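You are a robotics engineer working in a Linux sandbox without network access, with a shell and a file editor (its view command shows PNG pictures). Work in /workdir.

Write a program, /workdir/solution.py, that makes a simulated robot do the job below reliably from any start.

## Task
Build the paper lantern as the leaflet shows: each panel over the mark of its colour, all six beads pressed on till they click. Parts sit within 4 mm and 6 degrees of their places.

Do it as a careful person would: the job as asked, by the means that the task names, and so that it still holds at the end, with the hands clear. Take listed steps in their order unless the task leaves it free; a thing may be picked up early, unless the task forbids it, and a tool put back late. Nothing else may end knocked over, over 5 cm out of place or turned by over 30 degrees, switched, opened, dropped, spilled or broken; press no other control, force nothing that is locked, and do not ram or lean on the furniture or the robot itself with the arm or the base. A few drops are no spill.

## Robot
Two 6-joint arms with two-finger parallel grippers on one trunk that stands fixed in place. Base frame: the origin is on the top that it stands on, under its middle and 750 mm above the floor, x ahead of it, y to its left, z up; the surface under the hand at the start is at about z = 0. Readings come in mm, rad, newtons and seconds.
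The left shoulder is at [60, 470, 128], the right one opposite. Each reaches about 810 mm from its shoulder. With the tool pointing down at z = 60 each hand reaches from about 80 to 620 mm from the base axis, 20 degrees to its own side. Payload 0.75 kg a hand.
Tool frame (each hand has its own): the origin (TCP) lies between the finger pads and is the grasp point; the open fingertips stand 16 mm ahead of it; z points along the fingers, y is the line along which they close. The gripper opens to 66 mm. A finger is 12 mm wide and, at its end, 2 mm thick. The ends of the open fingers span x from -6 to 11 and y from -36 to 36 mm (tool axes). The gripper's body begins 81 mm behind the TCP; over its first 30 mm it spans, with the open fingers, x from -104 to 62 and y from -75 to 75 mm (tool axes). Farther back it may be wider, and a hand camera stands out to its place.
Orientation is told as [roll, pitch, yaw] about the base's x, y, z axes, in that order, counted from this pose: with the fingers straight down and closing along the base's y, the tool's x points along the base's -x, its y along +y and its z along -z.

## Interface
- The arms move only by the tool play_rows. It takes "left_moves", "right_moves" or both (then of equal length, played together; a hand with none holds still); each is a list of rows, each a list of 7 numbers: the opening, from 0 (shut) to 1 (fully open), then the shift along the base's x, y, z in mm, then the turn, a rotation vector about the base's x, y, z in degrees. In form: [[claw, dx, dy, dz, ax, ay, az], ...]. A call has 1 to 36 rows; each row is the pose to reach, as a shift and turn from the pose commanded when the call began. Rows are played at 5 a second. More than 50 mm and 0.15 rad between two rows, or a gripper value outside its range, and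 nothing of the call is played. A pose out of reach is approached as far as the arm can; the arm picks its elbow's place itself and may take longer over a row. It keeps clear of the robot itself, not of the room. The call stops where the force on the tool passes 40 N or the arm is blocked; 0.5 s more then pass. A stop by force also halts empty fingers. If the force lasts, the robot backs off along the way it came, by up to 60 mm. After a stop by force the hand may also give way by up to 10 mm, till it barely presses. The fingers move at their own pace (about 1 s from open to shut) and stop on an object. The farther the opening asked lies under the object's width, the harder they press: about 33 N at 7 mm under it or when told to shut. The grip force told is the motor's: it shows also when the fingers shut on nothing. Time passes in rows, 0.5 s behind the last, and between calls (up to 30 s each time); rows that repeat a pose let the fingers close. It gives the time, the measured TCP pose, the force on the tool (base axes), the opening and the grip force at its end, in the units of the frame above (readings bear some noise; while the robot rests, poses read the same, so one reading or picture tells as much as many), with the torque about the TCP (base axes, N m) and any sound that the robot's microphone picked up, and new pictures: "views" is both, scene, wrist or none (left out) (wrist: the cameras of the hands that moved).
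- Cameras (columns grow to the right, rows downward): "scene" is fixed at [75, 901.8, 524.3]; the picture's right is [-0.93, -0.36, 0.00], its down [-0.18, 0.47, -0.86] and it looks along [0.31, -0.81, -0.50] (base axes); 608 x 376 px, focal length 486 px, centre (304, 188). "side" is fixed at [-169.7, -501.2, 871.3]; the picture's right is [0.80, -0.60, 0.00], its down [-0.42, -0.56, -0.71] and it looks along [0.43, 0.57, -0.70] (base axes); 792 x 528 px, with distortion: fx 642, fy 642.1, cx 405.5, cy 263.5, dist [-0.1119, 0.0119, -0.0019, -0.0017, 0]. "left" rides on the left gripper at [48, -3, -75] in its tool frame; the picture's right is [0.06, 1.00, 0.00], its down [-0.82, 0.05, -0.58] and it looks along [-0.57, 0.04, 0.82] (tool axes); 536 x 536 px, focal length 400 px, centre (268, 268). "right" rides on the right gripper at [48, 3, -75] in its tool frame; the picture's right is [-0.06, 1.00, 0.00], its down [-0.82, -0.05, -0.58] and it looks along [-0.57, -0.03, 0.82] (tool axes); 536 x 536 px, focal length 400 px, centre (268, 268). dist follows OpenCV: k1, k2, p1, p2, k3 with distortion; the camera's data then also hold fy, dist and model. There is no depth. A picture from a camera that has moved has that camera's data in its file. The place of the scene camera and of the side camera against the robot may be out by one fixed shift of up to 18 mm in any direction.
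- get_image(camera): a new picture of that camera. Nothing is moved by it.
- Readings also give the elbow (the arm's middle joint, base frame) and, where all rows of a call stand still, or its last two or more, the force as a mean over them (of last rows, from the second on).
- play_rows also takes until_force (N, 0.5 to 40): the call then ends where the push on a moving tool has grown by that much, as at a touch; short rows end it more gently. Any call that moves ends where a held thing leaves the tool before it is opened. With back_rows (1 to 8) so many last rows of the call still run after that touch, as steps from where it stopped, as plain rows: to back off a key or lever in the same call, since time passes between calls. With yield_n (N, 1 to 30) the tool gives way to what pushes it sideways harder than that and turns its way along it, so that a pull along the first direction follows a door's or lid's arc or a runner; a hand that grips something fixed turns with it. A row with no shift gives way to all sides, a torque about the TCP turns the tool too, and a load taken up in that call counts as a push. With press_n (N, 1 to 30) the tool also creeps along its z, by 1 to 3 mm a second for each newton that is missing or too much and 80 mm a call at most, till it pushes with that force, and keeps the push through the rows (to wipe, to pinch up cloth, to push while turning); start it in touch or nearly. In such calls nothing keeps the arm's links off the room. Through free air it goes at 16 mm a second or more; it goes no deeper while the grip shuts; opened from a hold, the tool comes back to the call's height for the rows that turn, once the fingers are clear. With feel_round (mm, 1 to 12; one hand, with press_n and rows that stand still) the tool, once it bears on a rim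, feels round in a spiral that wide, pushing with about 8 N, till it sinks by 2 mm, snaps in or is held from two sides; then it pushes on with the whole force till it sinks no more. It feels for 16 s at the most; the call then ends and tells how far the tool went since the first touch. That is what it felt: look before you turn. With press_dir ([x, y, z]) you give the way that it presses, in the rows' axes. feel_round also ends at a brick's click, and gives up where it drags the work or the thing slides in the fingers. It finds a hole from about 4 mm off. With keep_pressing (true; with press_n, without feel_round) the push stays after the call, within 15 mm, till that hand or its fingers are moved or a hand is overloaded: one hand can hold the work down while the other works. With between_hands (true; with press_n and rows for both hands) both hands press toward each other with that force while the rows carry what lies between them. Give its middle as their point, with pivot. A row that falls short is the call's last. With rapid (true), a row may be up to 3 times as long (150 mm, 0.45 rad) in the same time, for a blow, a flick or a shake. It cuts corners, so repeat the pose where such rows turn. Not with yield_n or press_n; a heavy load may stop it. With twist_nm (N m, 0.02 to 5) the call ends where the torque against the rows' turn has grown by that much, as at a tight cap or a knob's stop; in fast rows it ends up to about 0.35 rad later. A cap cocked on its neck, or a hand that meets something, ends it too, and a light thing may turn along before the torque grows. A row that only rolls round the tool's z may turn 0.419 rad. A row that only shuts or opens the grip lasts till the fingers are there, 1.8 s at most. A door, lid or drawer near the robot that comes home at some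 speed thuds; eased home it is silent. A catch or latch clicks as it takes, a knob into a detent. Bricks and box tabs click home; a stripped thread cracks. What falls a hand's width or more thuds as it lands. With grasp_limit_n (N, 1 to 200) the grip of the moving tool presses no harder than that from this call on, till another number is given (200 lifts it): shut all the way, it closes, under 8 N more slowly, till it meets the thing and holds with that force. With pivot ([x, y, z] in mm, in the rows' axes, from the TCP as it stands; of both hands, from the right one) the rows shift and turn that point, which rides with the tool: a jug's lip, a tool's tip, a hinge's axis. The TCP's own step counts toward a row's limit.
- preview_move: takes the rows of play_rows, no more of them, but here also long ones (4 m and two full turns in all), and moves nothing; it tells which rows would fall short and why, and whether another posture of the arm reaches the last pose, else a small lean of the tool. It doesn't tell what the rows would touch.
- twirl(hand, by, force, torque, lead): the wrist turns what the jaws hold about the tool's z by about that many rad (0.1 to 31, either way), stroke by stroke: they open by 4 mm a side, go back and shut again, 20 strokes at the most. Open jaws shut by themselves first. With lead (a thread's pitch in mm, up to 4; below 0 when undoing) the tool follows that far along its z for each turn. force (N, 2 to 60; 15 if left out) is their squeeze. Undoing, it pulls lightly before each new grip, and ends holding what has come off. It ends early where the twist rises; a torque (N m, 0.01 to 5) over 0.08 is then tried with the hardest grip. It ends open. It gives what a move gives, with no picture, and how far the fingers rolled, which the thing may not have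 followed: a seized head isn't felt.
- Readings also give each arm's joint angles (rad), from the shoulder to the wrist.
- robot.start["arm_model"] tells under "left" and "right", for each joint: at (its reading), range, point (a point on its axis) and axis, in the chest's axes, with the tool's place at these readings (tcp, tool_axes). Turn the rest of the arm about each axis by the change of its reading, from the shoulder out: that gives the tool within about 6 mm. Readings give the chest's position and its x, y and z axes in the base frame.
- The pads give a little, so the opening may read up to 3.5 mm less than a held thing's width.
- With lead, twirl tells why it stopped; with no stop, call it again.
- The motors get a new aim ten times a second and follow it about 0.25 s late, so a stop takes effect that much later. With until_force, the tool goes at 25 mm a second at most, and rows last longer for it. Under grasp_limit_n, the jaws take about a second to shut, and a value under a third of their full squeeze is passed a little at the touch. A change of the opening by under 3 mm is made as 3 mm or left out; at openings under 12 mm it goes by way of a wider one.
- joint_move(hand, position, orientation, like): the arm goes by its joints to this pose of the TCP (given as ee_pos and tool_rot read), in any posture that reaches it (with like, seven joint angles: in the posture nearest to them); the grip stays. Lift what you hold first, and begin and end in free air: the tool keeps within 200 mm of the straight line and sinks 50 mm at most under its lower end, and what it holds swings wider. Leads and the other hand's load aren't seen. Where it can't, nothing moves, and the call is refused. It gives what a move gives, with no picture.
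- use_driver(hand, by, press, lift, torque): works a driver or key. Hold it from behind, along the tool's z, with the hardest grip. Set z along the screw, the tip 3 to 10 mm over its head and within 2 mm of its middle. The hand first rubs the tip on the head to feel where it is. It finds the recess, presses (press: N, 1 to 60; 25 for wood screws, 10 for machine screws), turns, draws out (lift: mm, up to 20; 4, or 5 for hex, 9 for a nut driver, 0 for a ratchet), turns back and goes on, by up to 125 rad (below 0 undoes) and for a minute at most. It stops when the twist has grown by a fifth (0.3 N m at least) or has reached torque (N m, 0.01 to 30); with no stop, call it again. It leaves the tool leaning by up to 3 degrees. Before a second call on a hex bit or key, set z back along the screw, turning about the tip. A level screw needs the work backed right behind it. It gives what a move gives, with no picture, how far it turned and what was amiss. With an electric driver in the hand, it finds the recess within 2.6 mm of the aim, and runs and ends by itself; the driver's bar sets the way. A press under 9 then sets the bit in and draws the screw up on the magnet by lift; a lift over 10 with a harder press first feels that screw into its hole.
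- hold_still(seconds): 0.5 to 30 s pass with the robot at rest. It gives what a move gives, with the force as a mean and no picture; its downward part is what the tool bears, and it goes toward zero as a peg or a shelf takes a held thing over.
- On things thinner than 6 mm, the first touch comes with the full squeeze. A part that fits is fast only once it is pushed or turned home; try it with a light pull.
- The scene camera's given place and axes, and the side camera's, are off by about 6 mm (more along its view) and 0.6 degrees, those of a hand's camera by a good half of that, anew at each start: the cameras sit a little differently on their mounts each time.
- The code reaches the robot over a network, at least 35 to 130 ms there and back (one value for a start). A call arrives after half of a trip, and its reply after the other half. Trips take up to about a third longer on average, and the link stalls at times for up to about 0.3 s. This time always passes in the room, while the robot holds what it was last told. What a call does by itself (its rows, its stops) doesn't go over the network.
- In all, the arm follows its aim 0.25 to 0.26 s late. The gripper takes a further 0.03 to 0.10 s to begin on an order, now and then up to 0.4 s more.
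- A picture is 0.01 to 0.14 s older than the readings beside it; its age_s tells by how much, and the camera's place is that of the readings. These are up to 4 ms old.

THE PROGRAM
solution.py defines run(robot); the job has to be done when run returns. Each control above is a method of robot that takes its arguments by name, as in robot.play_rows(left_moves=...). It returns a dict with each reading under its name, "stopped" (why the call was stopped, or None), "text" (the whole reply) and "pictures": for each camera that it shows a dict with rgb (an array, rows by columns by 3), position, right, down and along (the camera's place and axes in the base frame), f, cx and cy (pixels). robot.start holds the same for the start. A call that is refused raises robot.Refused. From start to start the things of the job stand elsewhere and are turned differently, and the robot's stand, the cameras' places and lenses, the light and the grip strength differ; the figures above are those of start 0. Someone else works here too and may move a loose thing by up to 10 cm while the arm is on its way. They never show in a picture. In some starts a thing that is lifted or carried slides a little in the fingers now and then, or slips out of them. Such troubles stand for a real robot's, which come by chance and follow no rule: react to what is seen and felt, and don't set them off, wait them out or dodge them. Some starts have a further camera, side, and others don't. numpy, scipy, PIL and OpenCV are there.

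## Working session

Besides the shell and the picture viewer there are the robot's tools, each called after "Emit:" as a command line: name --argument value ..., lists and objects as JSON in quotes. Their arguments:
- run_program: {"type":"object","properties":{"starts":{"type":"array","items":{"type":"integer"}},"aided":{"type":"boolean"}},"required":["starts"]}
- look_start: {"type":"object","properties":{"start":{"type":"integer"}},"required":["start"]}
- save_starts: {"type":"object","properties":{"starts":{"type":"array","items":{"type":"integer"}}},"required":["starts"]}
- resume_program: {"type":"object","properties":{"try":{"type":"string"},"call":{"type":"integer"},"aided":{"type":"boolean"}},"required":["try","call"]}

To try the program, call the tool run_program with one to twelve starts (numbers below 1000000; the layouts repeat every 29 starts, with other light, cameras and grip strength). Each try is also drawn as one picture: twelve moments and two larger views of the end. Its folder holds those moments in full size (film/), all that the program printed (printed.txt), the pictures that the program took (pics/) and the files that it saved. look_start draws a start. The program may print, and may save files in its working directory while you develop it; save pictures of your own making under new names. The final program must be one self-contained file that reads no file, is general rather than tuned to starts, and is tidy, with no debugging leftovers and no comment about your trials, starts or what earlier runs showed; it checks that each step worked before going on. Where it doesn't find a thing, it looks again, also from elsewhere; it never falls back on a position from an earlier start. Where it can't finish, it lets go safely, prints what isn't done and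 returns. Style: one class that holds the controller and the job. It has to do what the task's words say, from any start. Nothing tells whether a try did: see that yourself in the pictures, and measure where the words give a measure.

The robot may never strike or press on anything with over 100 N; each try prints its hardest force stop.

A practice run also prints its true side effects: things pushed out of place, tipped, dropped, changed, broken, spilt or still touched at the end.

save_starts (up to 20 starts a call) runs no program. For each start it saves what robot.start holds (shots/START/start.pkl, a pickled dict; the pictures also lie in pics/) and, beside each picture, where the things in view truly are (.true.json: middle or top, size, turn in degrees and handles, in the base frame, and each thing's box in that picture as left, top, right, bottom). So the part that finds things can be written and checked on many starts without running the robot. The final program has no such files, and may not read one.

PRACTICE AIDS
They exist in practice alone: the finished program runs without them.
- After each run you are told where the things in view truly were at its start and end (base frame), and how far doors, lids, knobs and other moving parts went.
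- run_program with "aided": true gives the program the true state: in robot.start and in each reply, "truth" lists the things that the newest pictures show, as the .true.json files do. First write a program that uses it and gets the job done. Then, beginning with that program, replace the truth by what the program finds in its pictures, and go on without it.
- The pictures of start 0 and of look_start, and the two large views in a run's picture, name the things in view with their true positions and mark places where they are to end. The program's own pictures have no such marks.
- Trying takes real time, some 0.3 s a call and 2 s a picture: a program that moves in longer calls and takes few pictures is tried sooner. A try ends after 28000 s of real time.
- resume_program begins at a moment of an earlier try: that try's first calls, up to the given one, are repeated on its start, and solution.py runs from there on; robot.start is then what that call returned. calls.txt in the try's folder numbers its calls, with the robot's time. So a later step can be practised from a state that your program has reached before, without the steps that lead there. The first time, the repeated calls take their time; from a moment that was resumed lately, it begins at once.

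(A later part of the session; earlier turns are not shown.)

View /workdir/v/scene_a.png

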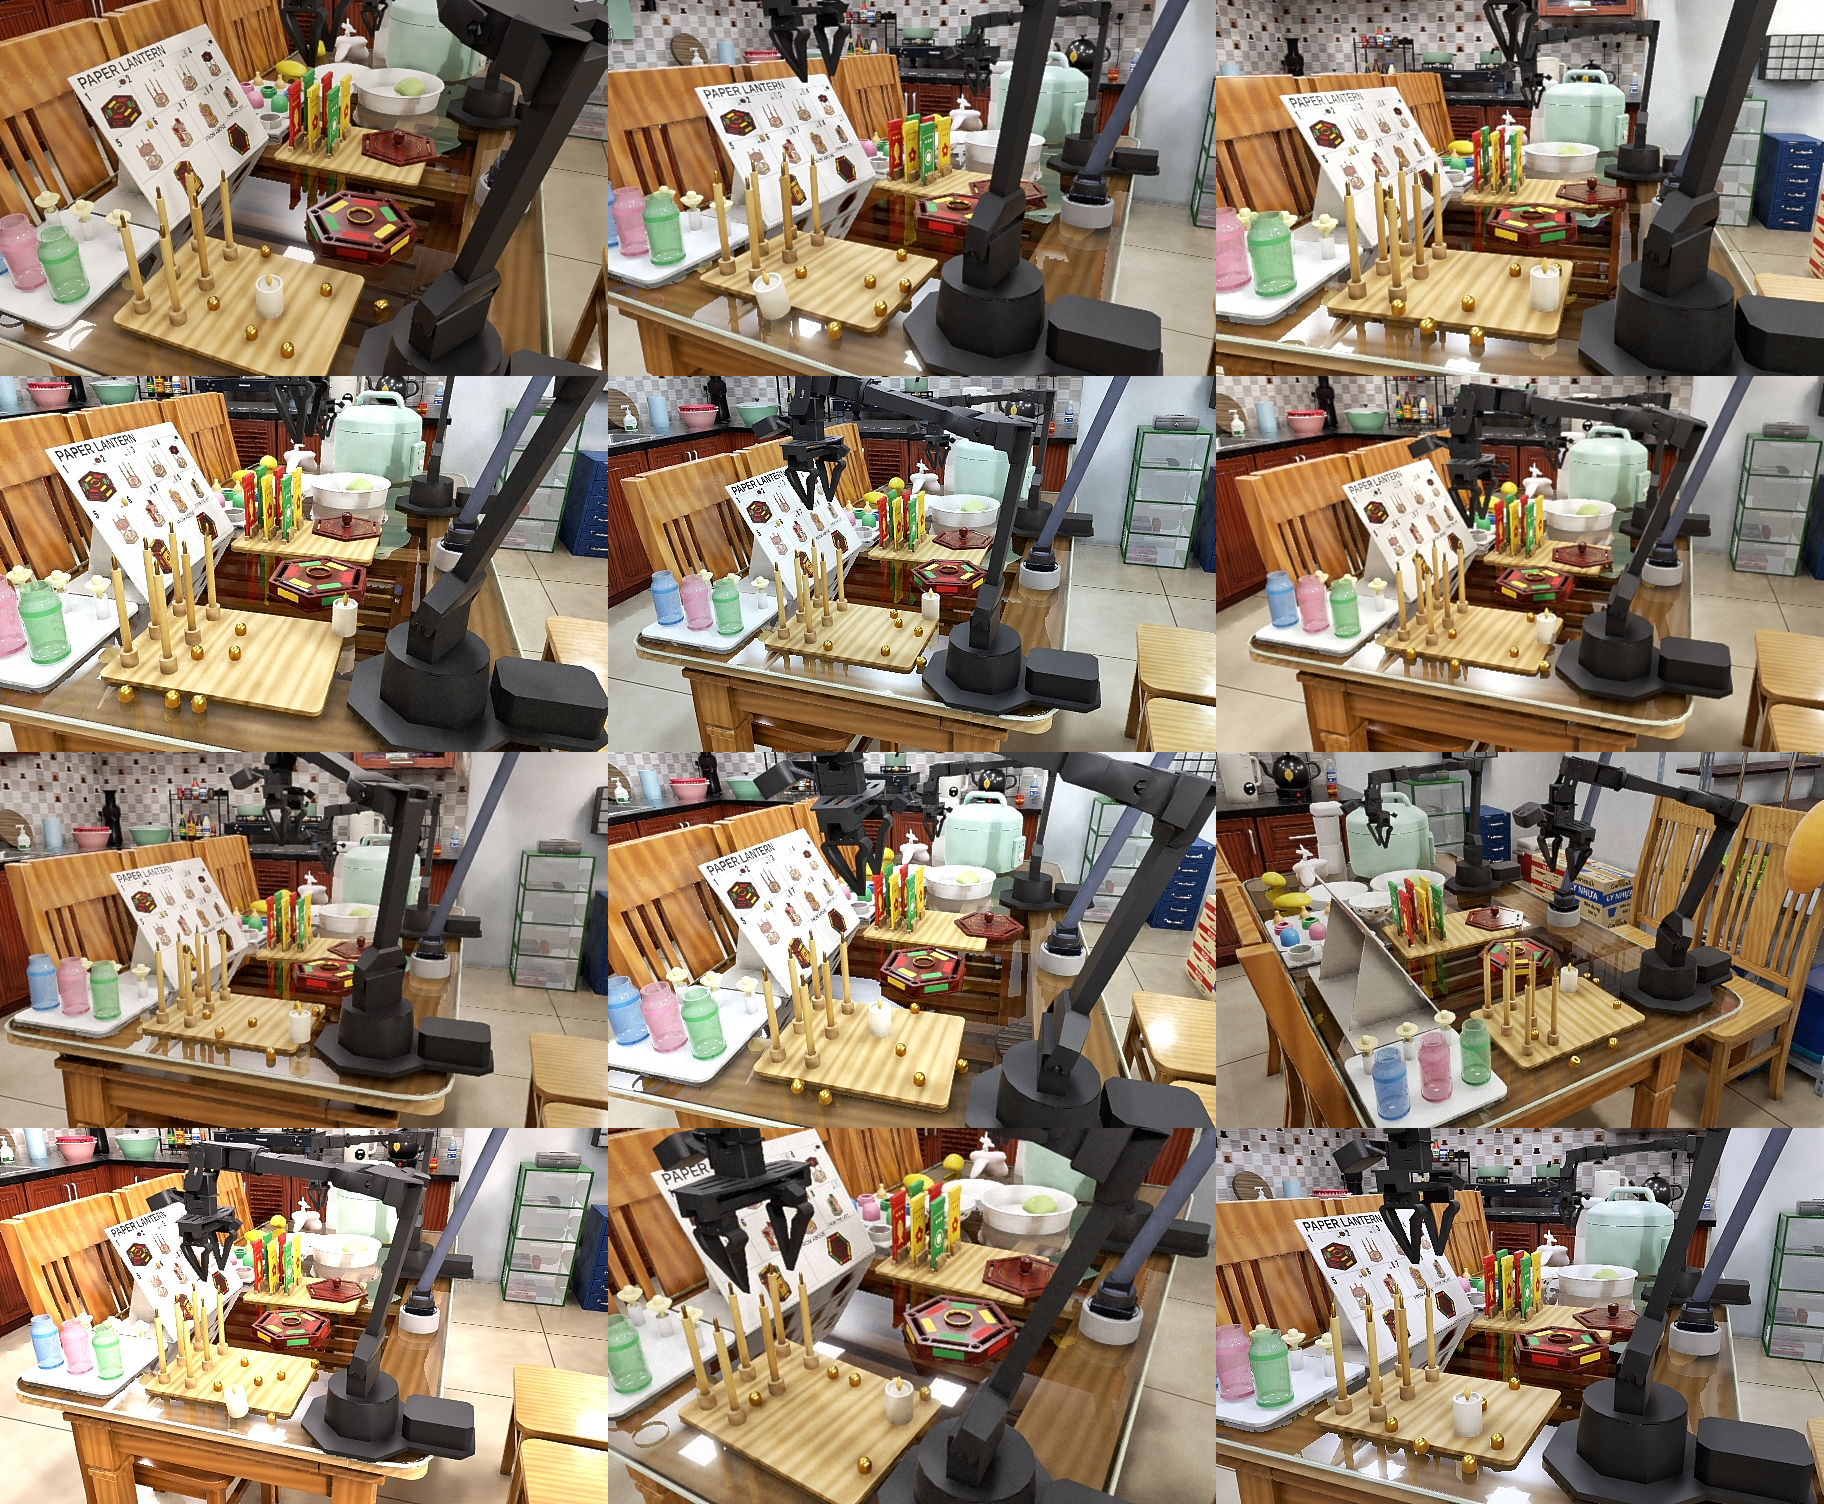

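```bash
cd /workdir; cat > /tmp/lay2.py <<'E'
import pickle, json, glob, numpy as np
for s in list(range(32))+[58]:
    th={}
    for f in glob.glob(f'shots/{s}/pics/*.true.json'):
        for t in json.load(open(f))['things']:
            th[(t['name'],tuple(t['centre']))]=t
    d=pickle.load(open(f'shots/{s}/start.pkl','rb'))
    g=lambda n:[t for k,t in sorted(th.items()) if n in k[0]]
    def f(n):
        l=g(n)
        if not l: return '-'
        c=np.mean([t['centre'] for t in l],0).round().astype(int)
        return f"{c[0]},{c[1]},{c[2]}/{int(l[0]['yaw'])}" + (f"t{l[0]['tilt']}" if l[0]['tilt']>1 else '')+(f"n{len(l)}" if len(l) not in (1,6) else '')
    print(s,'base',f('base'),'post',f('post'),'cand',f('candle'),'roof',f('roof'),'pan',f('panel'),'bead',f('bead'),'L',np.round(d['left_ee_pos']).astype(int), 'side' in d['pictures'], set(k[0] for k in th if not any(w in k[0] for w in ('base','post','candle','roof','panel','bead'))))
E
python3 /tmp/lay2.py
cat > /tmp/tri.py <<'E'
import pickle, numpy as np, cv2
d=pickle.load(open('/workdir/shots/0/start.pkl','rb'))['pictures']
def ray(c,u,v):
    x,y=(u-c['cx'])/c['f'],(v-c['cy'])/c['f']
    if 'dist' in c:
        x,y=cv2.undistortPoints(np.array([[[x,y]]]),np.eye(3),c['dist'])[0,0]
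    r=c['along']+x*c['right']+y*c['down']; return c['position'],r/np.linalg.norm(r)
def tri(*rs):
    A=sum(np.eye(3)-np.outer(r,r) for p,r in rs); b=sum((np.eye(3)-np.outer(r,r))@p for p,r in rs); return np.linalg.solve(A,b)
print(tri(ray(d['scene'],67,68),ray(d['side'],504,60)))
print(tri(ray(d['scene'],215,22),ray(d['side'],683,155)))
print(tri(ray(d['scene'],170,235),ray(d['side'],445,190)))
E
python3 /tmp/tri.py
```

```text
0 base 234,203,20/-173 post 440,430,90/-90 cand 300,439,42/-79 roof 239,-147,30/104 pan 422,-114,84/-90 bead 358,330,18/153 L [286 306 351] True set()
1 base 231,127,20/178 post 440,430,90/-90 cand 333,561,37/-122t15 roof 191,-90,30/175 pan 429,-117,84/-95 bead 248,447,18/-172 L [357 407 314] True set()
2 base 285,129,20/-83 post 440,380,90/-90 cand 215,424,42/81 roof 184,-151,30/-151 pan 426,-158,84/-87 bead 272,344,18/-105 L [288 305 340] True set()
3 base 267,190,20/92 post 440,430,90/-90 cand 193,343,42/91 roof 268,-157,30/97 pan 438,-86,84/-91 bead 348,391,18/128 L [260 359 322] True set()
4 base 221,70,20/11 post 440,380,90/-90 cand 210,282,42/-98 roof 253,-251,30/85 pan 424,-167,84/-89 bead 362,474,18/-166 L [368 458 306] True set()
5 base 293,174,20/-90 post 439,428,90/-90 cand 201,425,42/-18 roof 226,-87,30/-18 pan 416,-100,84/-92 bead 242,502,18/59 L [320 480 266] True set()
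6 base 230,141,20/-6 post 440,430,90/-90 cand 194,495,42/144 roof 204,-118,30/17 pan 420,-114,84/-85 bead 224,563,10/130 L [283 310 354] True set()
7 base 301,127,20/-90 post 440,380,90/-90 cand 332,347,42/4 roof 181,-183,30/179 pan 431,-158,84/-92 bead 286,277,18/124 L [316 442 317] True set()
8 base 280,165,20/-83 post 440,430,90/-90 cand 256,355,42/-167 roof 181,-109,30/174 pan 426,-120,84/-93 bead 316,572,9/-57t124 L [295 368 303] True set()
9 base 297,148,20/-92 post 440,380,90/-90 cand 287,512,37/180t15 roof 256,-160,30/-4 pan 433,-145,84/-89 bead 246,374,18/-25 L [357 437 258] True set()
10 base 226,150,20/-106 post 421,423,90/-93 cand 205,386,42/167 roof 194,-119,30/106 pan 424,-112,84/-87 bead 241,336,18/55 L [311 486 252] True set()
11 base 247,142,20/177 post 440,430,90/-90 cand 274,492,42/176 roof 189,-114,30/5 pan 434,-89,84/-87 bead 373,526,18/45 L [343 466 250] True set()
12 base 295,192,20/-88 post 440,430,90/-90 cand 290,438,42/-21 roof 224,-154,30/170 pan 436,-105,84/-88 bead 177,513,9/95t86 L [311 414 340] True set()
13 base 230,166,20/-175 post 426,429,90/-93 cand 212,535,42/-62 roof 188,-90,30/-175 pan 422,-102,84/-84 bead 219,467,18/0 L [369 437 315] True set()
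14 base 278,168,20/-73 post 440,430,90/-90 cand 260,502,42/-111 roof 217,-110,30/-80 pan 424,-92,84/-92 bead 213,396,18/-112 L [272 319 355] True set()
15 base 273,176,20/-92 post 440,430,90/-90 cand 206,359,42/-107 roof 231,-175,30/66 pan 421,-115,84/-98 bead 389,563,10/-31 L [350 458 329] True set()
16 base 279,170,20/-97 post 426,412,90/-92 cand 256,463,42/17 roof 252,-74,30/100 pan 437,-84,84/-90 bead 262,382,18/-116 L [316 365 252] True set()
17 base 218,223,20/-104 post 430,479,90/-92 cand 282,654,19/-175t90 roof 207,-63,30/-98 pan 436,-58,84/-92 bead 223,396,18/102 L [283 436 282] True set()
18 base 240,178,20/101 post 433,432,90/-90 cand 213,398,42/138 roof 262,-93,30/5 pan 443,-80,84/-90 bead 424,470,18/121 L [329 378 289] True set()
19 base 228,157,20/73 post 440,430,90/-90 cand 342,430,42/167 roof 194,-166,30/91 pan 425,-103,84/-88 bead 218,561,10/-169 L [294 383 266] True set()
20 base 261,172,20/81 post 440,430,90/-90 cand 210,407,42/163 roof 281,-124,30/-91 pan 439,-127,84/-91 bead 306,559,9/173t86 L [339 455 291] True set()
21 base 266,194,20/86 post 439,430,90/-90 cand 279,436,42/-66 roof 190,-152,30/167 pan 432,-107,84/-88 bead 240,382,18/43 L [331 421 338] True set()
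22 base 236,171,20/-19 post 440,430,90/-90 cand 294,433,42/-180 roof 206,-87,30/-1 pan 443,-80,84/-90 bead 428,467,18/-48 L [351 400 260] True set()
23 base 271,240,20/-99 post 440,480,90/-90 cand 201,615,34/85 roof 233,-39,30/0 pan 432,-62,84/-86 bead 287,463,18/-155 L [355 428 264] True set()
24 base 293,169,20/-88 post 419,430,90/-91 cand 220,334,42/78 roof 201,-132,30/-155 pan 443,-80,84/-90 bead 270,390,18/-45 L [269 401 282] True set()
25 base 225,229,20/-168 post 440,480,90/-90 cand 254,614,37/103t14 roof 225,-105,30/31 pan 420,-48,84/-84 bead 312,615,10/-71 L [376 398 278] True set()
26 base 301,185,20/-94 post 440,430,90/-90 cand 219,511,42/3 roof 194,-111,30/-129 pan 428,-97,84/-85 bead 203,346,18/167 L [331 451 252] True set()
27 base 230,154,20/5 post 440,430,90/-90 cand 285,389,42/155 roof 225,-170,30/20 pan 432,-101,84/-92 bead 424,553,9/12t86 L [287 306 354] True set()
28 base 276,177,20/-75 post 440,430,90/-90 cand 265,447,42/20 roof 275,-108,30/-91 pan 434,-111,84/-91 bead 279,330,18/153 L [300 365 294] True set()
29 base 234,203,20/-173 post 440,430,90/-90 cand 300,439,42/-79 roof 239,-147,30/104 pan 422,-114,84/-90 bead 358,330,18/153 L [297 353 324] True set()
30 base 231,127,20/178 post 440,430,90/-90 cand 333,561,37/-122t15 roof 191,-90,30/175 pan 429,-117,84/-95 bead 248,447,18/-172 L [273 318 346] True set()
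31 base 285,129,20/-83 post 440,380,90/-90 cand 215,424,42/81 roof 184,-151,30/-151 pan 426,-158,84/-87 bead 272,344,18/-105 L [312 485 285] True set()
58 base 234,203,20/-173 post 440,430,90/-90 cand 300,439,42/-79 roof 239,-147,30/104 pan 422,-114,84/-90 bead 358,330,18/153 L [256 332 341] True set()
[695.30373559 325.90996876 290.43980177]
[682.80410909 -99.21877983 294.05796526]
[555.22449741 327.34773542  14.31097182]
```

Emit:
look_start --start 1

```text
time: 0.0
left_ee_pos: [356.9, 406.8, 314.4]
left_tool_rot: [0.002, 0.017, 0.0]
left_ft_force: [0.3, -0.8, 0.5]
left_torque: [-0.03, 0.0, 0.02]
left_opening: 65.9
left_grasp_force: 0.0
left_joint angles: [0.209, -0.136, 0.0, 1.435, 0.002, 1.862, 0.209]
left_elbow: [78.2, 466.1, 433.1]
right_ee_pos: [394.6, -470.4, 202.1]
right_tool_rot: [-0.001, 0.019, 0.005]
right_ft_force: [0.6, 0.6, -0.7]
right_torque: [-0.03, 0.0, 0.01]
right_opening: 65.9
right_grasp_force: 0.0
right_joint angles: [0.0, -0.065, 0.0, 1.733, -0.002, 1.494, -0.007]
right_elbow: [100.0, -470.0, 430.7]
chest position: [0.1, -0.1, 127.9]
chest axes: [[1.0, 0.0, 0.0], [0.0, 1.0, 0.0], [0.0, 0.0, 1.0]]
pictures: runs/003_start1/pics/000_scene.png, runs/003_start1/pics/000_right.png, runs/003_start1/pics/000_left.png, runs/003_start1/pics/000_side.png
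```

View /workdir/runs/003_start1/pics/000_left.png

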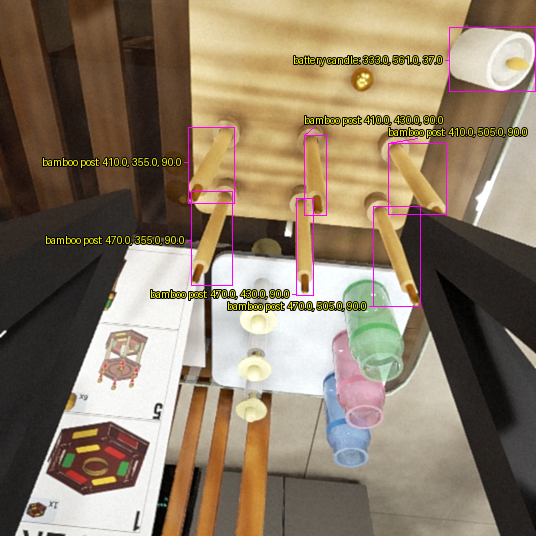

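```bash
cd /workdir; cat > solution.py <<'E'
import numpy as np, cv2, pickle
from scipy.spatial.transform import Rotation as Rot
R0=np.diag([-1.,1,-1])
def RR(rpy): return Rot.from_euler('xyz',rpy).as_matrix()@R0
def D(yaw=0,pitch=0,roll=0): return RR(np.radians([roll,pitch,yaw]))
class C:
    def __init__(s,robot):
        s.r=robot; s.last=robot.start; s.n=0; s.log=[]
        s.cmd={h:(np.array(robot.start[h+'_ee_pos']),RR(robot.start[h+'_tool_rot'])) for h in('left','right')}
        s.claw={'left':1,'right':1}
    def go(s,h,p,R,claw=None,step=30,**kw):
        if claw is not None: s.claw[h]=claw
        p0,Ra=s.cmd[h]; dp=np.array(p,float)-p0; rv=Rot.from_matrix(R@Ra.T).as_rotvec()
        n=int(max(1,np.ceil(np.linalg.norm(dp)/step),np.ceil(np.linalg.norm(rv)/0.12)))
        rows=[[s.claw[h],*(dp*k/n),*np.degrees(rv*k/n)] for k in range(1,n+1)]
        rows=[[float(x) for x in r] for r in rows]
        o=s.r.play_rows(**{h+'_moves':rows},**kw); s.last=o; s.cmd[h]=(np.array(p,float),R)
        print(h,'cmd',np.round(p,1),'got',o[h+'_ee_pos'],np.degrees(o[h+'_tool_rot']).round(1),o[h+'_ft_force'],o['stopped'],o['time'])
        return o
    def snap(s,h,name):
        o=s.r.get_image(camera=h); s.log.append((name,h,o)); print(name, o.get('text'), list(o))
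def run(robot):
    c=C(robot)
    c.go('left',[330,200,380],D(-30,-25)); c.snap('left','leaf')
    c.go('left',[450,200,300],D(-10,-25)); c.snap('left','leaf')
    c.go('left',[450,60,300],D(-20,-25)); c.snap('left','leaf')
    c.go('left',[480,240,220],D(0,-25)); c.snap('left','leaf')
    c.go('left',[480,140,220],D(-10,-25)); c.snap('left','leaf')
    c.go('left',[480,50,230],D(-20,-25)); c.snap('left','leaf')
    c.go('left',[260,200,250],D(-20,25)); c.snap('left','base')
    c.go('left',[240,200,130],D(-20,25)); c.snap('left','base')
    c.go('left',[300,400,260],D(0,0)); 
    c.go('left',[340,400,150],D(0,-30)); c.snap('left','posts')
    c.go('left',[300,400,260],D(0,0)); 
    c.go('right',[350,-400,300],D(0,0))
    c.go('right',[300,-140,280],D(0,0)); c.snap('right','panels')
    c.go('right',[240,-147,140],D(20,25)); c.snap('right','roof')
    c.go('right',[300,-120,160],D(0,-30)); c.snap('right','panels')
    pickle.dump(c.log,open('log.pkl','wb'))
E
```

```text
(no output)
```

Emit:
run_program --starts '[0]' --aided true

```text
start 0: the program ran to its end; ended at 28 s after 27 calls; force stops 0; side effects: none; picture: runs/004_start0/film.png
truly, at the start (base frame, mm): lantern base middle [234.0, 203.0, 20.0], turned -173.0 degrees; bamboo post middle [470.0, 505.0, 90.0], turned -90.0 degrees; bamboo post middle [470.0, 430.0, 90.0], turned -90.0 degrees; bamboo post middle [470.0, 355.0, 90.0], turned -90.0 degrees; bamboo post middle [410.0, 505.0, 90.0], turned -90.0 degrees; bamboo post middle [410.0, 430.0, 90.0], turned -90.0 degrees; bamboo post middle [410.0, 355.0, 90.0], turned -90.0 degrees; battery candle middle [300.0, 439.0, 42.0], turned -79.0 degrees; lantern roof middle [239.0, -147.0, 30.0], turned 104.0 degrees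; red lantern panel middle [468.0, -69.0, 84.0], turned -90.0 degrees; yellow lantern panel middle [422.0, -69.0, 84.0], turned -90.0 degrees; green lantern panel middle [376.0, -69.0, 84.0], turned -90.0 degrees; red lantern panel middle [422.0, -159.0, 84.0], turned -90.0 degrees; yellow lantern panel middle [376.0, -159.0, 84.0], turned -90.0 degrees; green lantern panel middle [468.0, -159.0, 84.0], turned -90.0 degrees; gold bead middle [358.0, 330.0, 18.0], turned 153.0 degrees
truly, at the end (base frame, mm): lantern base middle [234.0, 203.0, 20.0], turned -173.0 degrees; bamboo post middle [470.0, 505.0, 90.0], turned -90.0 degrees; bamboo post middle [470.0, 430.0, 90.0], turned -90.0 degrees; bamboo post middle [470.0, 355.0, 90.0], turned -90.0 degrees; bamboo post middle [410.0, 505.0, 90.0], turned -90.0 degrees; bamboo post middle [410.0, 430.0, 90.0], turned -90.0 degrees; bamboo post middle [410.0, 355.0, 90.0], turned -90.0 degrees; battery candle middle [300.0, 439.0, 42.0], turned -79.0 degrees; lantern roof middle [239.0, -147.0, 30.0], turned 104.0 degrees; red lantern panel middle [468.0, -69.0, 84.0], turned -90.0 degrees; yellow lantern panel middle [422.0, -69.0, 84.0], turned -90.0 degrees; green lantern panel middle [376.0, -69.0, 84.0], turned -90.0 degrees; red lantern panel middle [422.0, -159.0, 84.0], turned -90.0 degrees; yellow lantern panel middle [376.0, -159.0, 84.0], turned -90.0 degrees; green lantern panel middle [468.0, -159.0, 84.0], turned -90.0 degrees; gold bead middle [358.0, 330.0, 18.0], turned 153.0 degrees
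left cmd [330 200 380] got [328.6, 201.5, 375.9] [ -0.3 -24.1 -29.5] [-2.4, 3.8, -5.5] None 1.8
leaf taken ['stopped', 'text', 'taken', 'truth', 'pictures']
left cmd [450 200 300] got [444.2, 200.8, 291.2] [  0.2 -24.3 -10.8] [-4.8, 4.4, -5.2] None 3.5
leaf taken ['stopped', 'text', 'taken', 'truth', 'pictures']
left cmd [450  60 300] got [449.4, 63.1, 294.5] [ -0.2 -24.6 -19.7] [-7.1, 7.6, -5.9] None 5.1
leaf taken ['stopped', 'text', 'taken', 'truth', 'pictures']
left cmd [480 240 220] got [474.9, 239.2, 210.5] [  0.8 -24.1  -1. ] [6.4, -3.4, 1.3] None 7.2
leaf taken ['stopped', 'text', 'taken', 'truth', 'pictures']
left cmd [480 140 220] got [477.2, 143.2, 215.3] [  0.4 -24.3  -9.8] [-5.9, 5.2, -3.1] None 8.7
leaf taken ['stopped', 'text', 'taken', 'truth', 'pictures']
left cmd [480  50 230] got [478.6, 55.5, 221.4] [  0.2 -24.2 -19.8] [-8.2, 8.4, -5.2] None 10.1
leaf taken ['stopped', 'text', 'taken', 'truth', 'pictures']
left cmd [260 200 250] got [263.0, 195.7, 246.0] [  0.5  25.  -19.8] [4.1, -5.5, 2.3] None 12.5
base taken ['stopped', 'text', 'taken', 'truth', 'pictures']
left cmd [240 200 130] got [241.4, 201.1, 134.1] [  0.2  24.6 -19. ] [1.0, -1.0, 2.4] None 14.2
base taken ['stopped', 'text', 'taken', 'truth', 'pictures']
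left cmd [300 400 260] got [297.7, 399.0, 255.6] [0.  1.2 0.1] [-0.2, -0.6, -3.3] None 16.7
left cmd [340 400 150] got [338.8, 401.3, 150.4] [ -0.3 -29.5   0.2] [5.4, 0.0, 1.2] None 18.2
posts taken ['stopped', 'text', 'taken', 'truth', 'pictures']
left cmd [300 400 260] got [294.3, 400.0, 257.0] [-0.1  0.1  0. ] [-3.1, 0.3, -3.1] None 19.9
right cmd [ 350 -400  300] got [353.2, -400.0, 294.2] [-0.2  0.9 -0.1] [-0.1, -0.9, -2.4] None 21.4
right cmd [ 300 -140  280] got [302.9, -140.7, 278.1] [-0.9 -0.2  0.2] [-2.8, -6.1, -4.9] None 23.8
panels taken ['stopped', 'text', 'taken', 'truth', 'pictures']
right cmd [ 240 -147  140] got [240.8, -147.4, 142.8] [-0.6 24.2 19.5] [1.0, 0.9, 2.3] None 25.6
roof taken ['stopped', 'text', 'taken', 'truth', 'pictures']
right cmd [ 300 -120  160] got [301.0, -121.1, 155.0] [ -1.4 -29.9   0.5] [2.6, 5.3, 1.1] None 28.1
panels taken ['stopped', 'text', 'taken', 'truth', 'pictures']
```

```bash
cd /workdir; ls runs/004_start0 runs/004_start0/pics; python3 -c "
import cv2, numpy as np, pickle
L=pickle.load(open('runs/004_start0/log.pkl','rb'))
ims=[cv2.cvtColor(o['pictures'][h]['rgb'],cv2.COLOR_RGB2BGR)[::-1,::-1] for n,h,o in L]
cv2.imwrite('v/a.png',np.vstack([np.hstack(ims[0:3]),np.hstack(ims[3:6])]))
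cv2.imwrite('v/b.png',np.vstack([np.hstack(ims[6:9]),np.hstack(ims[9:12])]))
print(L[6][2]['truth'])
"
```

```text
runs/004_start0:
calls.txt
film
film.png
log.pkl
pics
printed.txt
solution.py

runs/004_start0/pics:
000_left.json
000_left.png
000_right.json
000_right.png
000_scene.json
000_scene.png
000_side.json
000_side.png
002_left.json
002_left.png
004_left.json
004_left.png
007_left.json
007_left.png
009_left.json
009_left.png
011_left.json
011_left.png
013_left.json
013_left.png
016_left.json
016_left.png
018_left.json
018_left.png
022_left.json
022_left.png
027_right.json
027_right.png
029_right.json
029_right.png
031_right.json
031_right.png
[{'name': 'lantern base', 'centre': [234.0, 203.0, 20.0], 'size': [204.0, 177.0, 40.0], 'yaw': -173.0, 'tilt': 0, 'foot_top_z': [0.0, 40.0]}, {'name': 'bamboo post', 'centre': [470.0, 505.0, 90.0], 'size': [12.0, 12.0, 164.0], 'yaw': -90.0, 'tilt': 0, 'foot_top_z': [8.0, 172.0]}, {'name': 'bamboo post', 'centre': [470.0, 430.0, 90.0], 'size': [12.0, 12.0, 164.0], 'yaw': -90.0, 'tilt': 0, 'foot_top_z': [8.0, 172.0]}, {'name': 'bamboo post', 'centre': [470.0, 355.0, 90.0], 'size': [12.0, 12.0, 164.0], 'yaw': -90.0, 'tilt': 0, 'foot_top_z': [8.0, 172.0]}, {'name': 'bamboo post', 'centre': [410.0, 505.0, 90.0], 'size': [12.0, 12.0, 164.0], 'yaw': -90.0, 'tilt': 0, 'foot_top_z': [8.0, 172.0]}, {'name': 'bamboo post', 'centre': [410.0, 430.0, 90.0], 'size': [12.0, 12.0, 164.0], 'yaw': -90.0, 'tilt': 0, 'foot_top_z': [8.0, 172.0]}, {'name': 'bamboo post', 'centre': [410.0, 355.0, 90.0], 'size': [12.0, 12.0, 164.0], 'yaw': -90.0, 'tilt': 0, 'foot_top_z': [8.0, 172.0]}, {'name': 'battery candle', 'centre': [300.0, 439.0, 42.0], 'size': [38.0, 37.0, 68.0], 'yaw': -79.0, 'tilt': 0, 'foot_top_z': [8.0, 76.0]}, {'name': 'lantern roof', 'centre':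 [239.0, -147.0, 30.0], 'size': [196.0, 170.0, 44.0], 'yaw': 104.0, 'tilt': 0, 'foot_top_z': [8.0, 52.0]}, {'name': 'red lantern panel', 'centre': [468.0, -69.0, 84.0], 'size': [61.0, 12.0, 152.0], 'yaw': -90.0, 'tilt': 1, 'foot_top_z': [8.0, 160.0]}, {'name': 'yellow lantern panel', 'centre': [422.0, -69.0, 84.0], 'size': [61.0, 12.0, 152.0], 'yaw': -90.0, 'tilt': 1, 'foot_top_z': [8.0, 160.0]}, {'name': 'green lantern panel', 'centre': [376.0, -69.0, 84.0], 'size': [61.0, 12.0, 152.0], 'yaw': -90.0, 'tilt': 1, 'foot_top_z': [8.0, 160.0]}, {'name': 'red lantern panel', 'centre': [422.0, -159.0, 84.0], 'size': [61.0, 12.0, 152.0], 'yaw': -90.0, 'tilt': 1, 'foot_top_z': [8.0, 160.0]}, {'name': 'yellow lantern panel', 'centre': [376.0, -159.0, 84.0], 'size': [61.0, 12.0, 152.0], 'yaw': -90.0, 'tilt': 1, 'foot_top_z': [8.0, 160.0]}, {'name': 'green lantern panel', 'centre': [468.0, -159.0, 84.0], 'size': [61.0, 12.0, 152.0], 'yaw': -90.0, 'tilt': 1, 'foot_top_z': [8.0, 160.0]}, {'name': 'gold bead', 'centre': [358.0, 330.0, 18.0], 'size': [18.0, 18.0, 19.0], 'yaw': 153.0, 'tilt': 0, 'foot_top_z': [8.0, 27.0]}]
```

View /workdir/v/a.png

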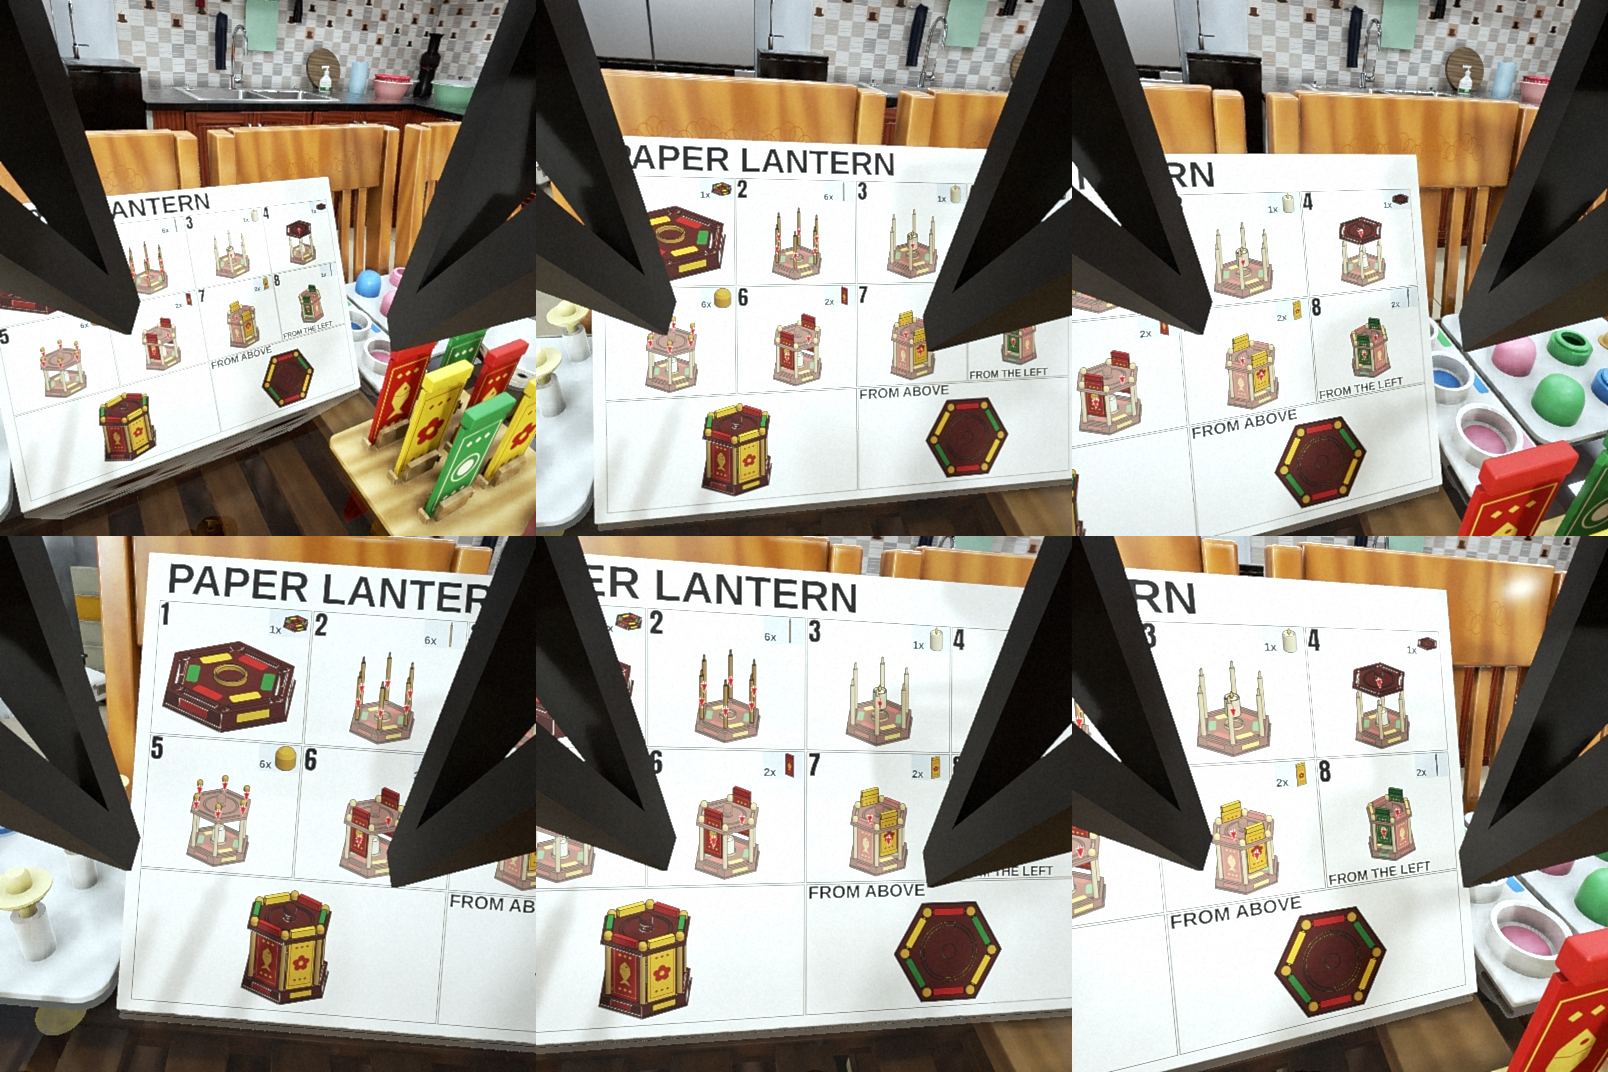

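View /workdir/v/b.png

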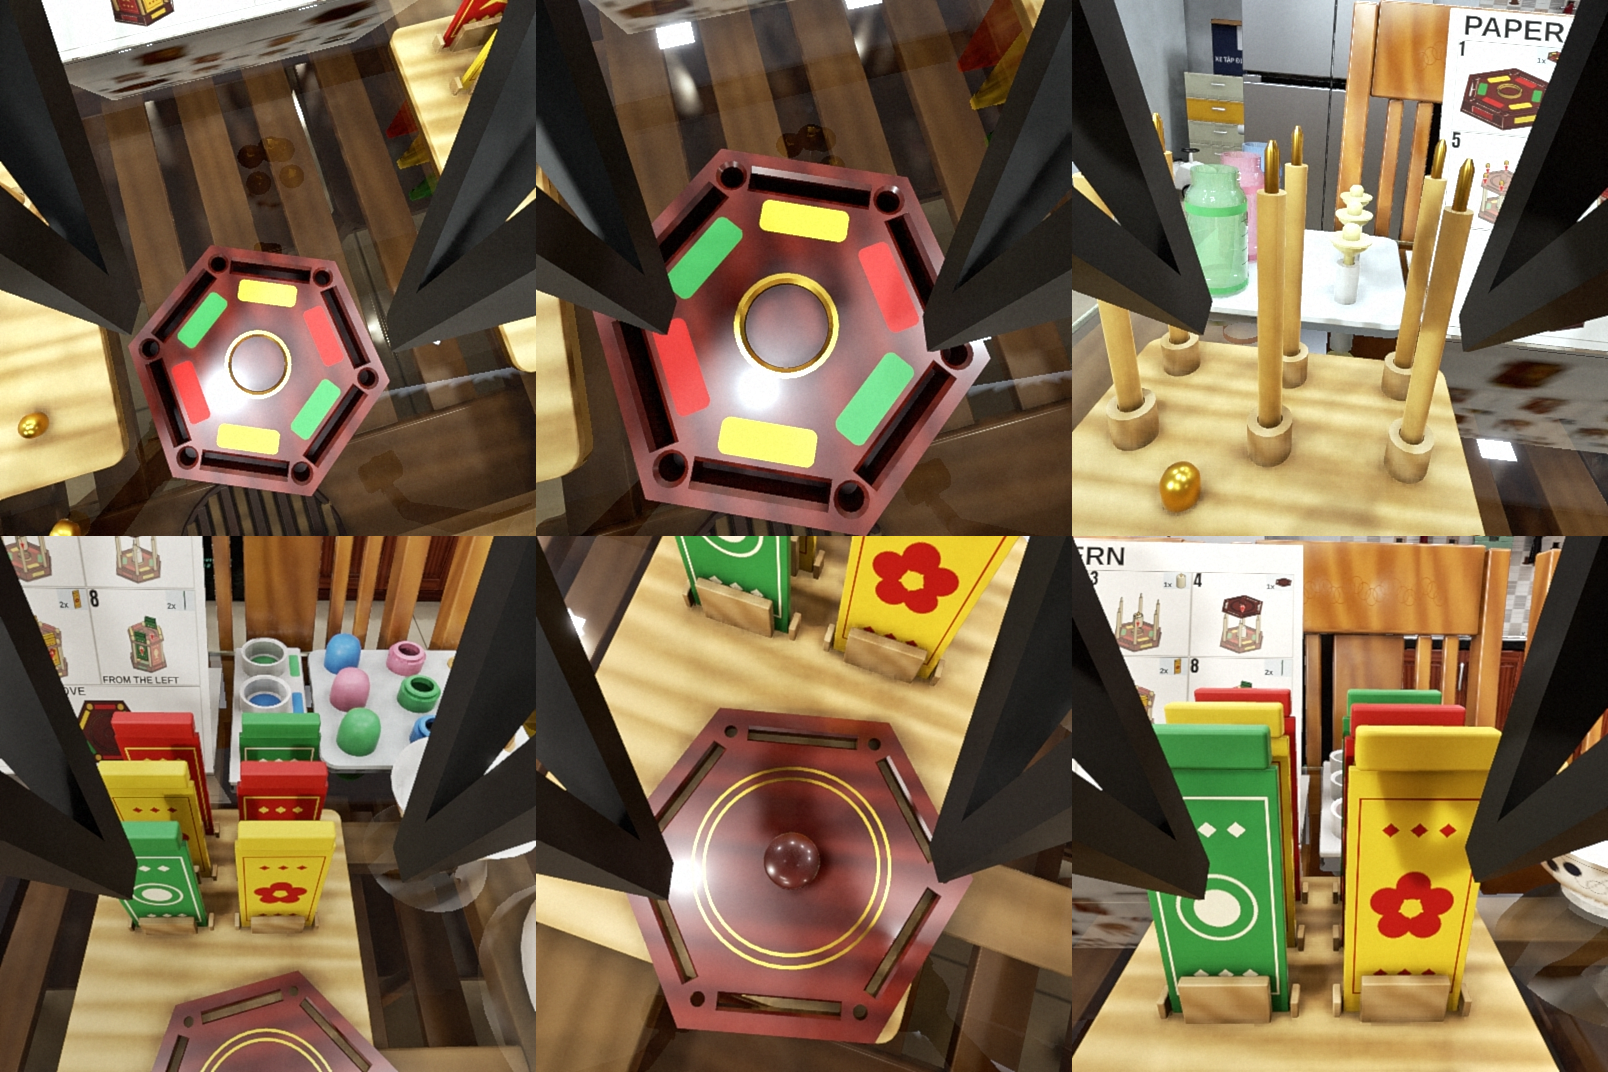

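```bash
cd /workdir; df -h /workdir | tail -1
cat > solution.py <<'E'
import numpy as np, cv2, pickle, os
from scipy.spatial.transform import Rotation as Rot
R0=np.diag([-1.,1,-1])
def RR(rpy): return Rot.from_euler('xyz',rpy).as_matrix()@R0
def D(yaw=0,pitch=0,roll=0): return RR(np.radians([roll,pitch,yaw]))
class C:
    def __init__(s,robot):
        s.r=robot; s.last=robot.start; s.n=0; s.log=[('start',None,robot.start)]
        s.cmd={h:(np.array(robot.start[h+'_ee_pos']),RR(robot.start[h+'_tool_rot'])) for h in('left','right')}
        s.claw={'left':1,'right':1}
    def go(s,h,p,R,claw=None,step=30,hold=1,**kw):
        if claw is not None: s.claw[h]=claw
        p0,Ra=s.cmd[h]; dp=np.array(p,float)-p0; rv=Rot.from_matrix(R@Ra.T).as_rotvec()
        n=int(max(1,np.ceil(np.linalg.norm(dp)/step),np.ceil(np.linalg.norm(rv)/0.12)))
        rows=[[s.claw[h],*(dp*k/n),*np.degrees(rv*k/n)] for k in range(1,n+1)]
        rows+=[rows[-1]]*hold
        rows=[[float(x) for x in r] for r in rows]
        o=s.r.play_rows(**{h+'_moves':rows},**kw); s.last=o; s.cmd[h]=(np.array(p,float),R)
        o['cmd']=s.cmd[h]
        if o['stopped'] or 'short' in o['text']: print(h,p,o['stopped'],o['text'][:200])
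        s.log.append(('move',h,o))
        return o
    def snap(s,h,name):
        o=s.r.get_image(camera=h); s.log.append((name,h,o))
    def aim(s,h,name,tgt,dist,yaw,pitch,roll=0):
        R=D(yaw,pitch,roll); a=R@np.array([-.57,0,.82]); cam=np.array(tgt)-a*dist
        p=cam-R@np.array([48,0,-75]); s.go(h,p,R); s.snap(h,name)
def run(robot):
    c=C(robot)
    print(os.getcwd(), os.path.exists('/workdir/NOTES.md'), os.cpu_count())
    T={t['name']:np.array(t['centre']) for t in robot.start['truth']}
    b=T['lantern base']+[0,0,15]; r=T['lantern roof']
    c.go('left',[260,330,300],D(-20,0))
    for d,y,p,ro in [(330,-30,0,0),(330,-30,20,0),(260,-30,30,0),(260,0,20,0),(260,30,15,0),(280,60,15,0),(300,90,10,0),(260,30,10,15),(260,-20,10,-15),(240,-60,15,0),(260,-90,15,0),(280,-120,15,0),(300,-150,15,0),(300,-100,30,0),(260,-60,0,0),(240,-60,-20,0),(400,-40,20,0),(200,-40,20,0)]:
        c.aim('left','base',b,d,y,p,ro)
    c.go('left',[290,380,260],D(0,0))
    c.go('left',[280,430,200],D(0,0)); c.snap('left','open')
    for cl in (0.6,0.3,0.0):
        c.go('left',[280,430,200],D(0,0),claw=cl,hold=4); c.snap('left','fing')
    c.go('left',[290,430,260],D(0,0),claw=1)
    c.go('right',[350,-400,300],D(0,0))
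    for d,y,p,ro in [(330,30,10,0),(260,30,25,0),(260,0,20,0),(260,60,15,0),(260,90,15,0),(280,120,15,0),(260,70,-15,0),(220,70,-30,0)]:
        c.aim('right','roof',r,d,y,p,ro)
    c.go('right',[230,-150,280],D(70,-10))
    for d,y,p,ro in [(420,75,0,0),(350,75,-15,0),(280,75,-25,0)]:
        c.aim('right','rbase',b,d,y,p,ro)
    pickle.dump(c.log,open('log.pkl','wb'))
    print(c.last['text'])
E
```

```text
/dev/vda        252G  1.6G   80G   2% /
```

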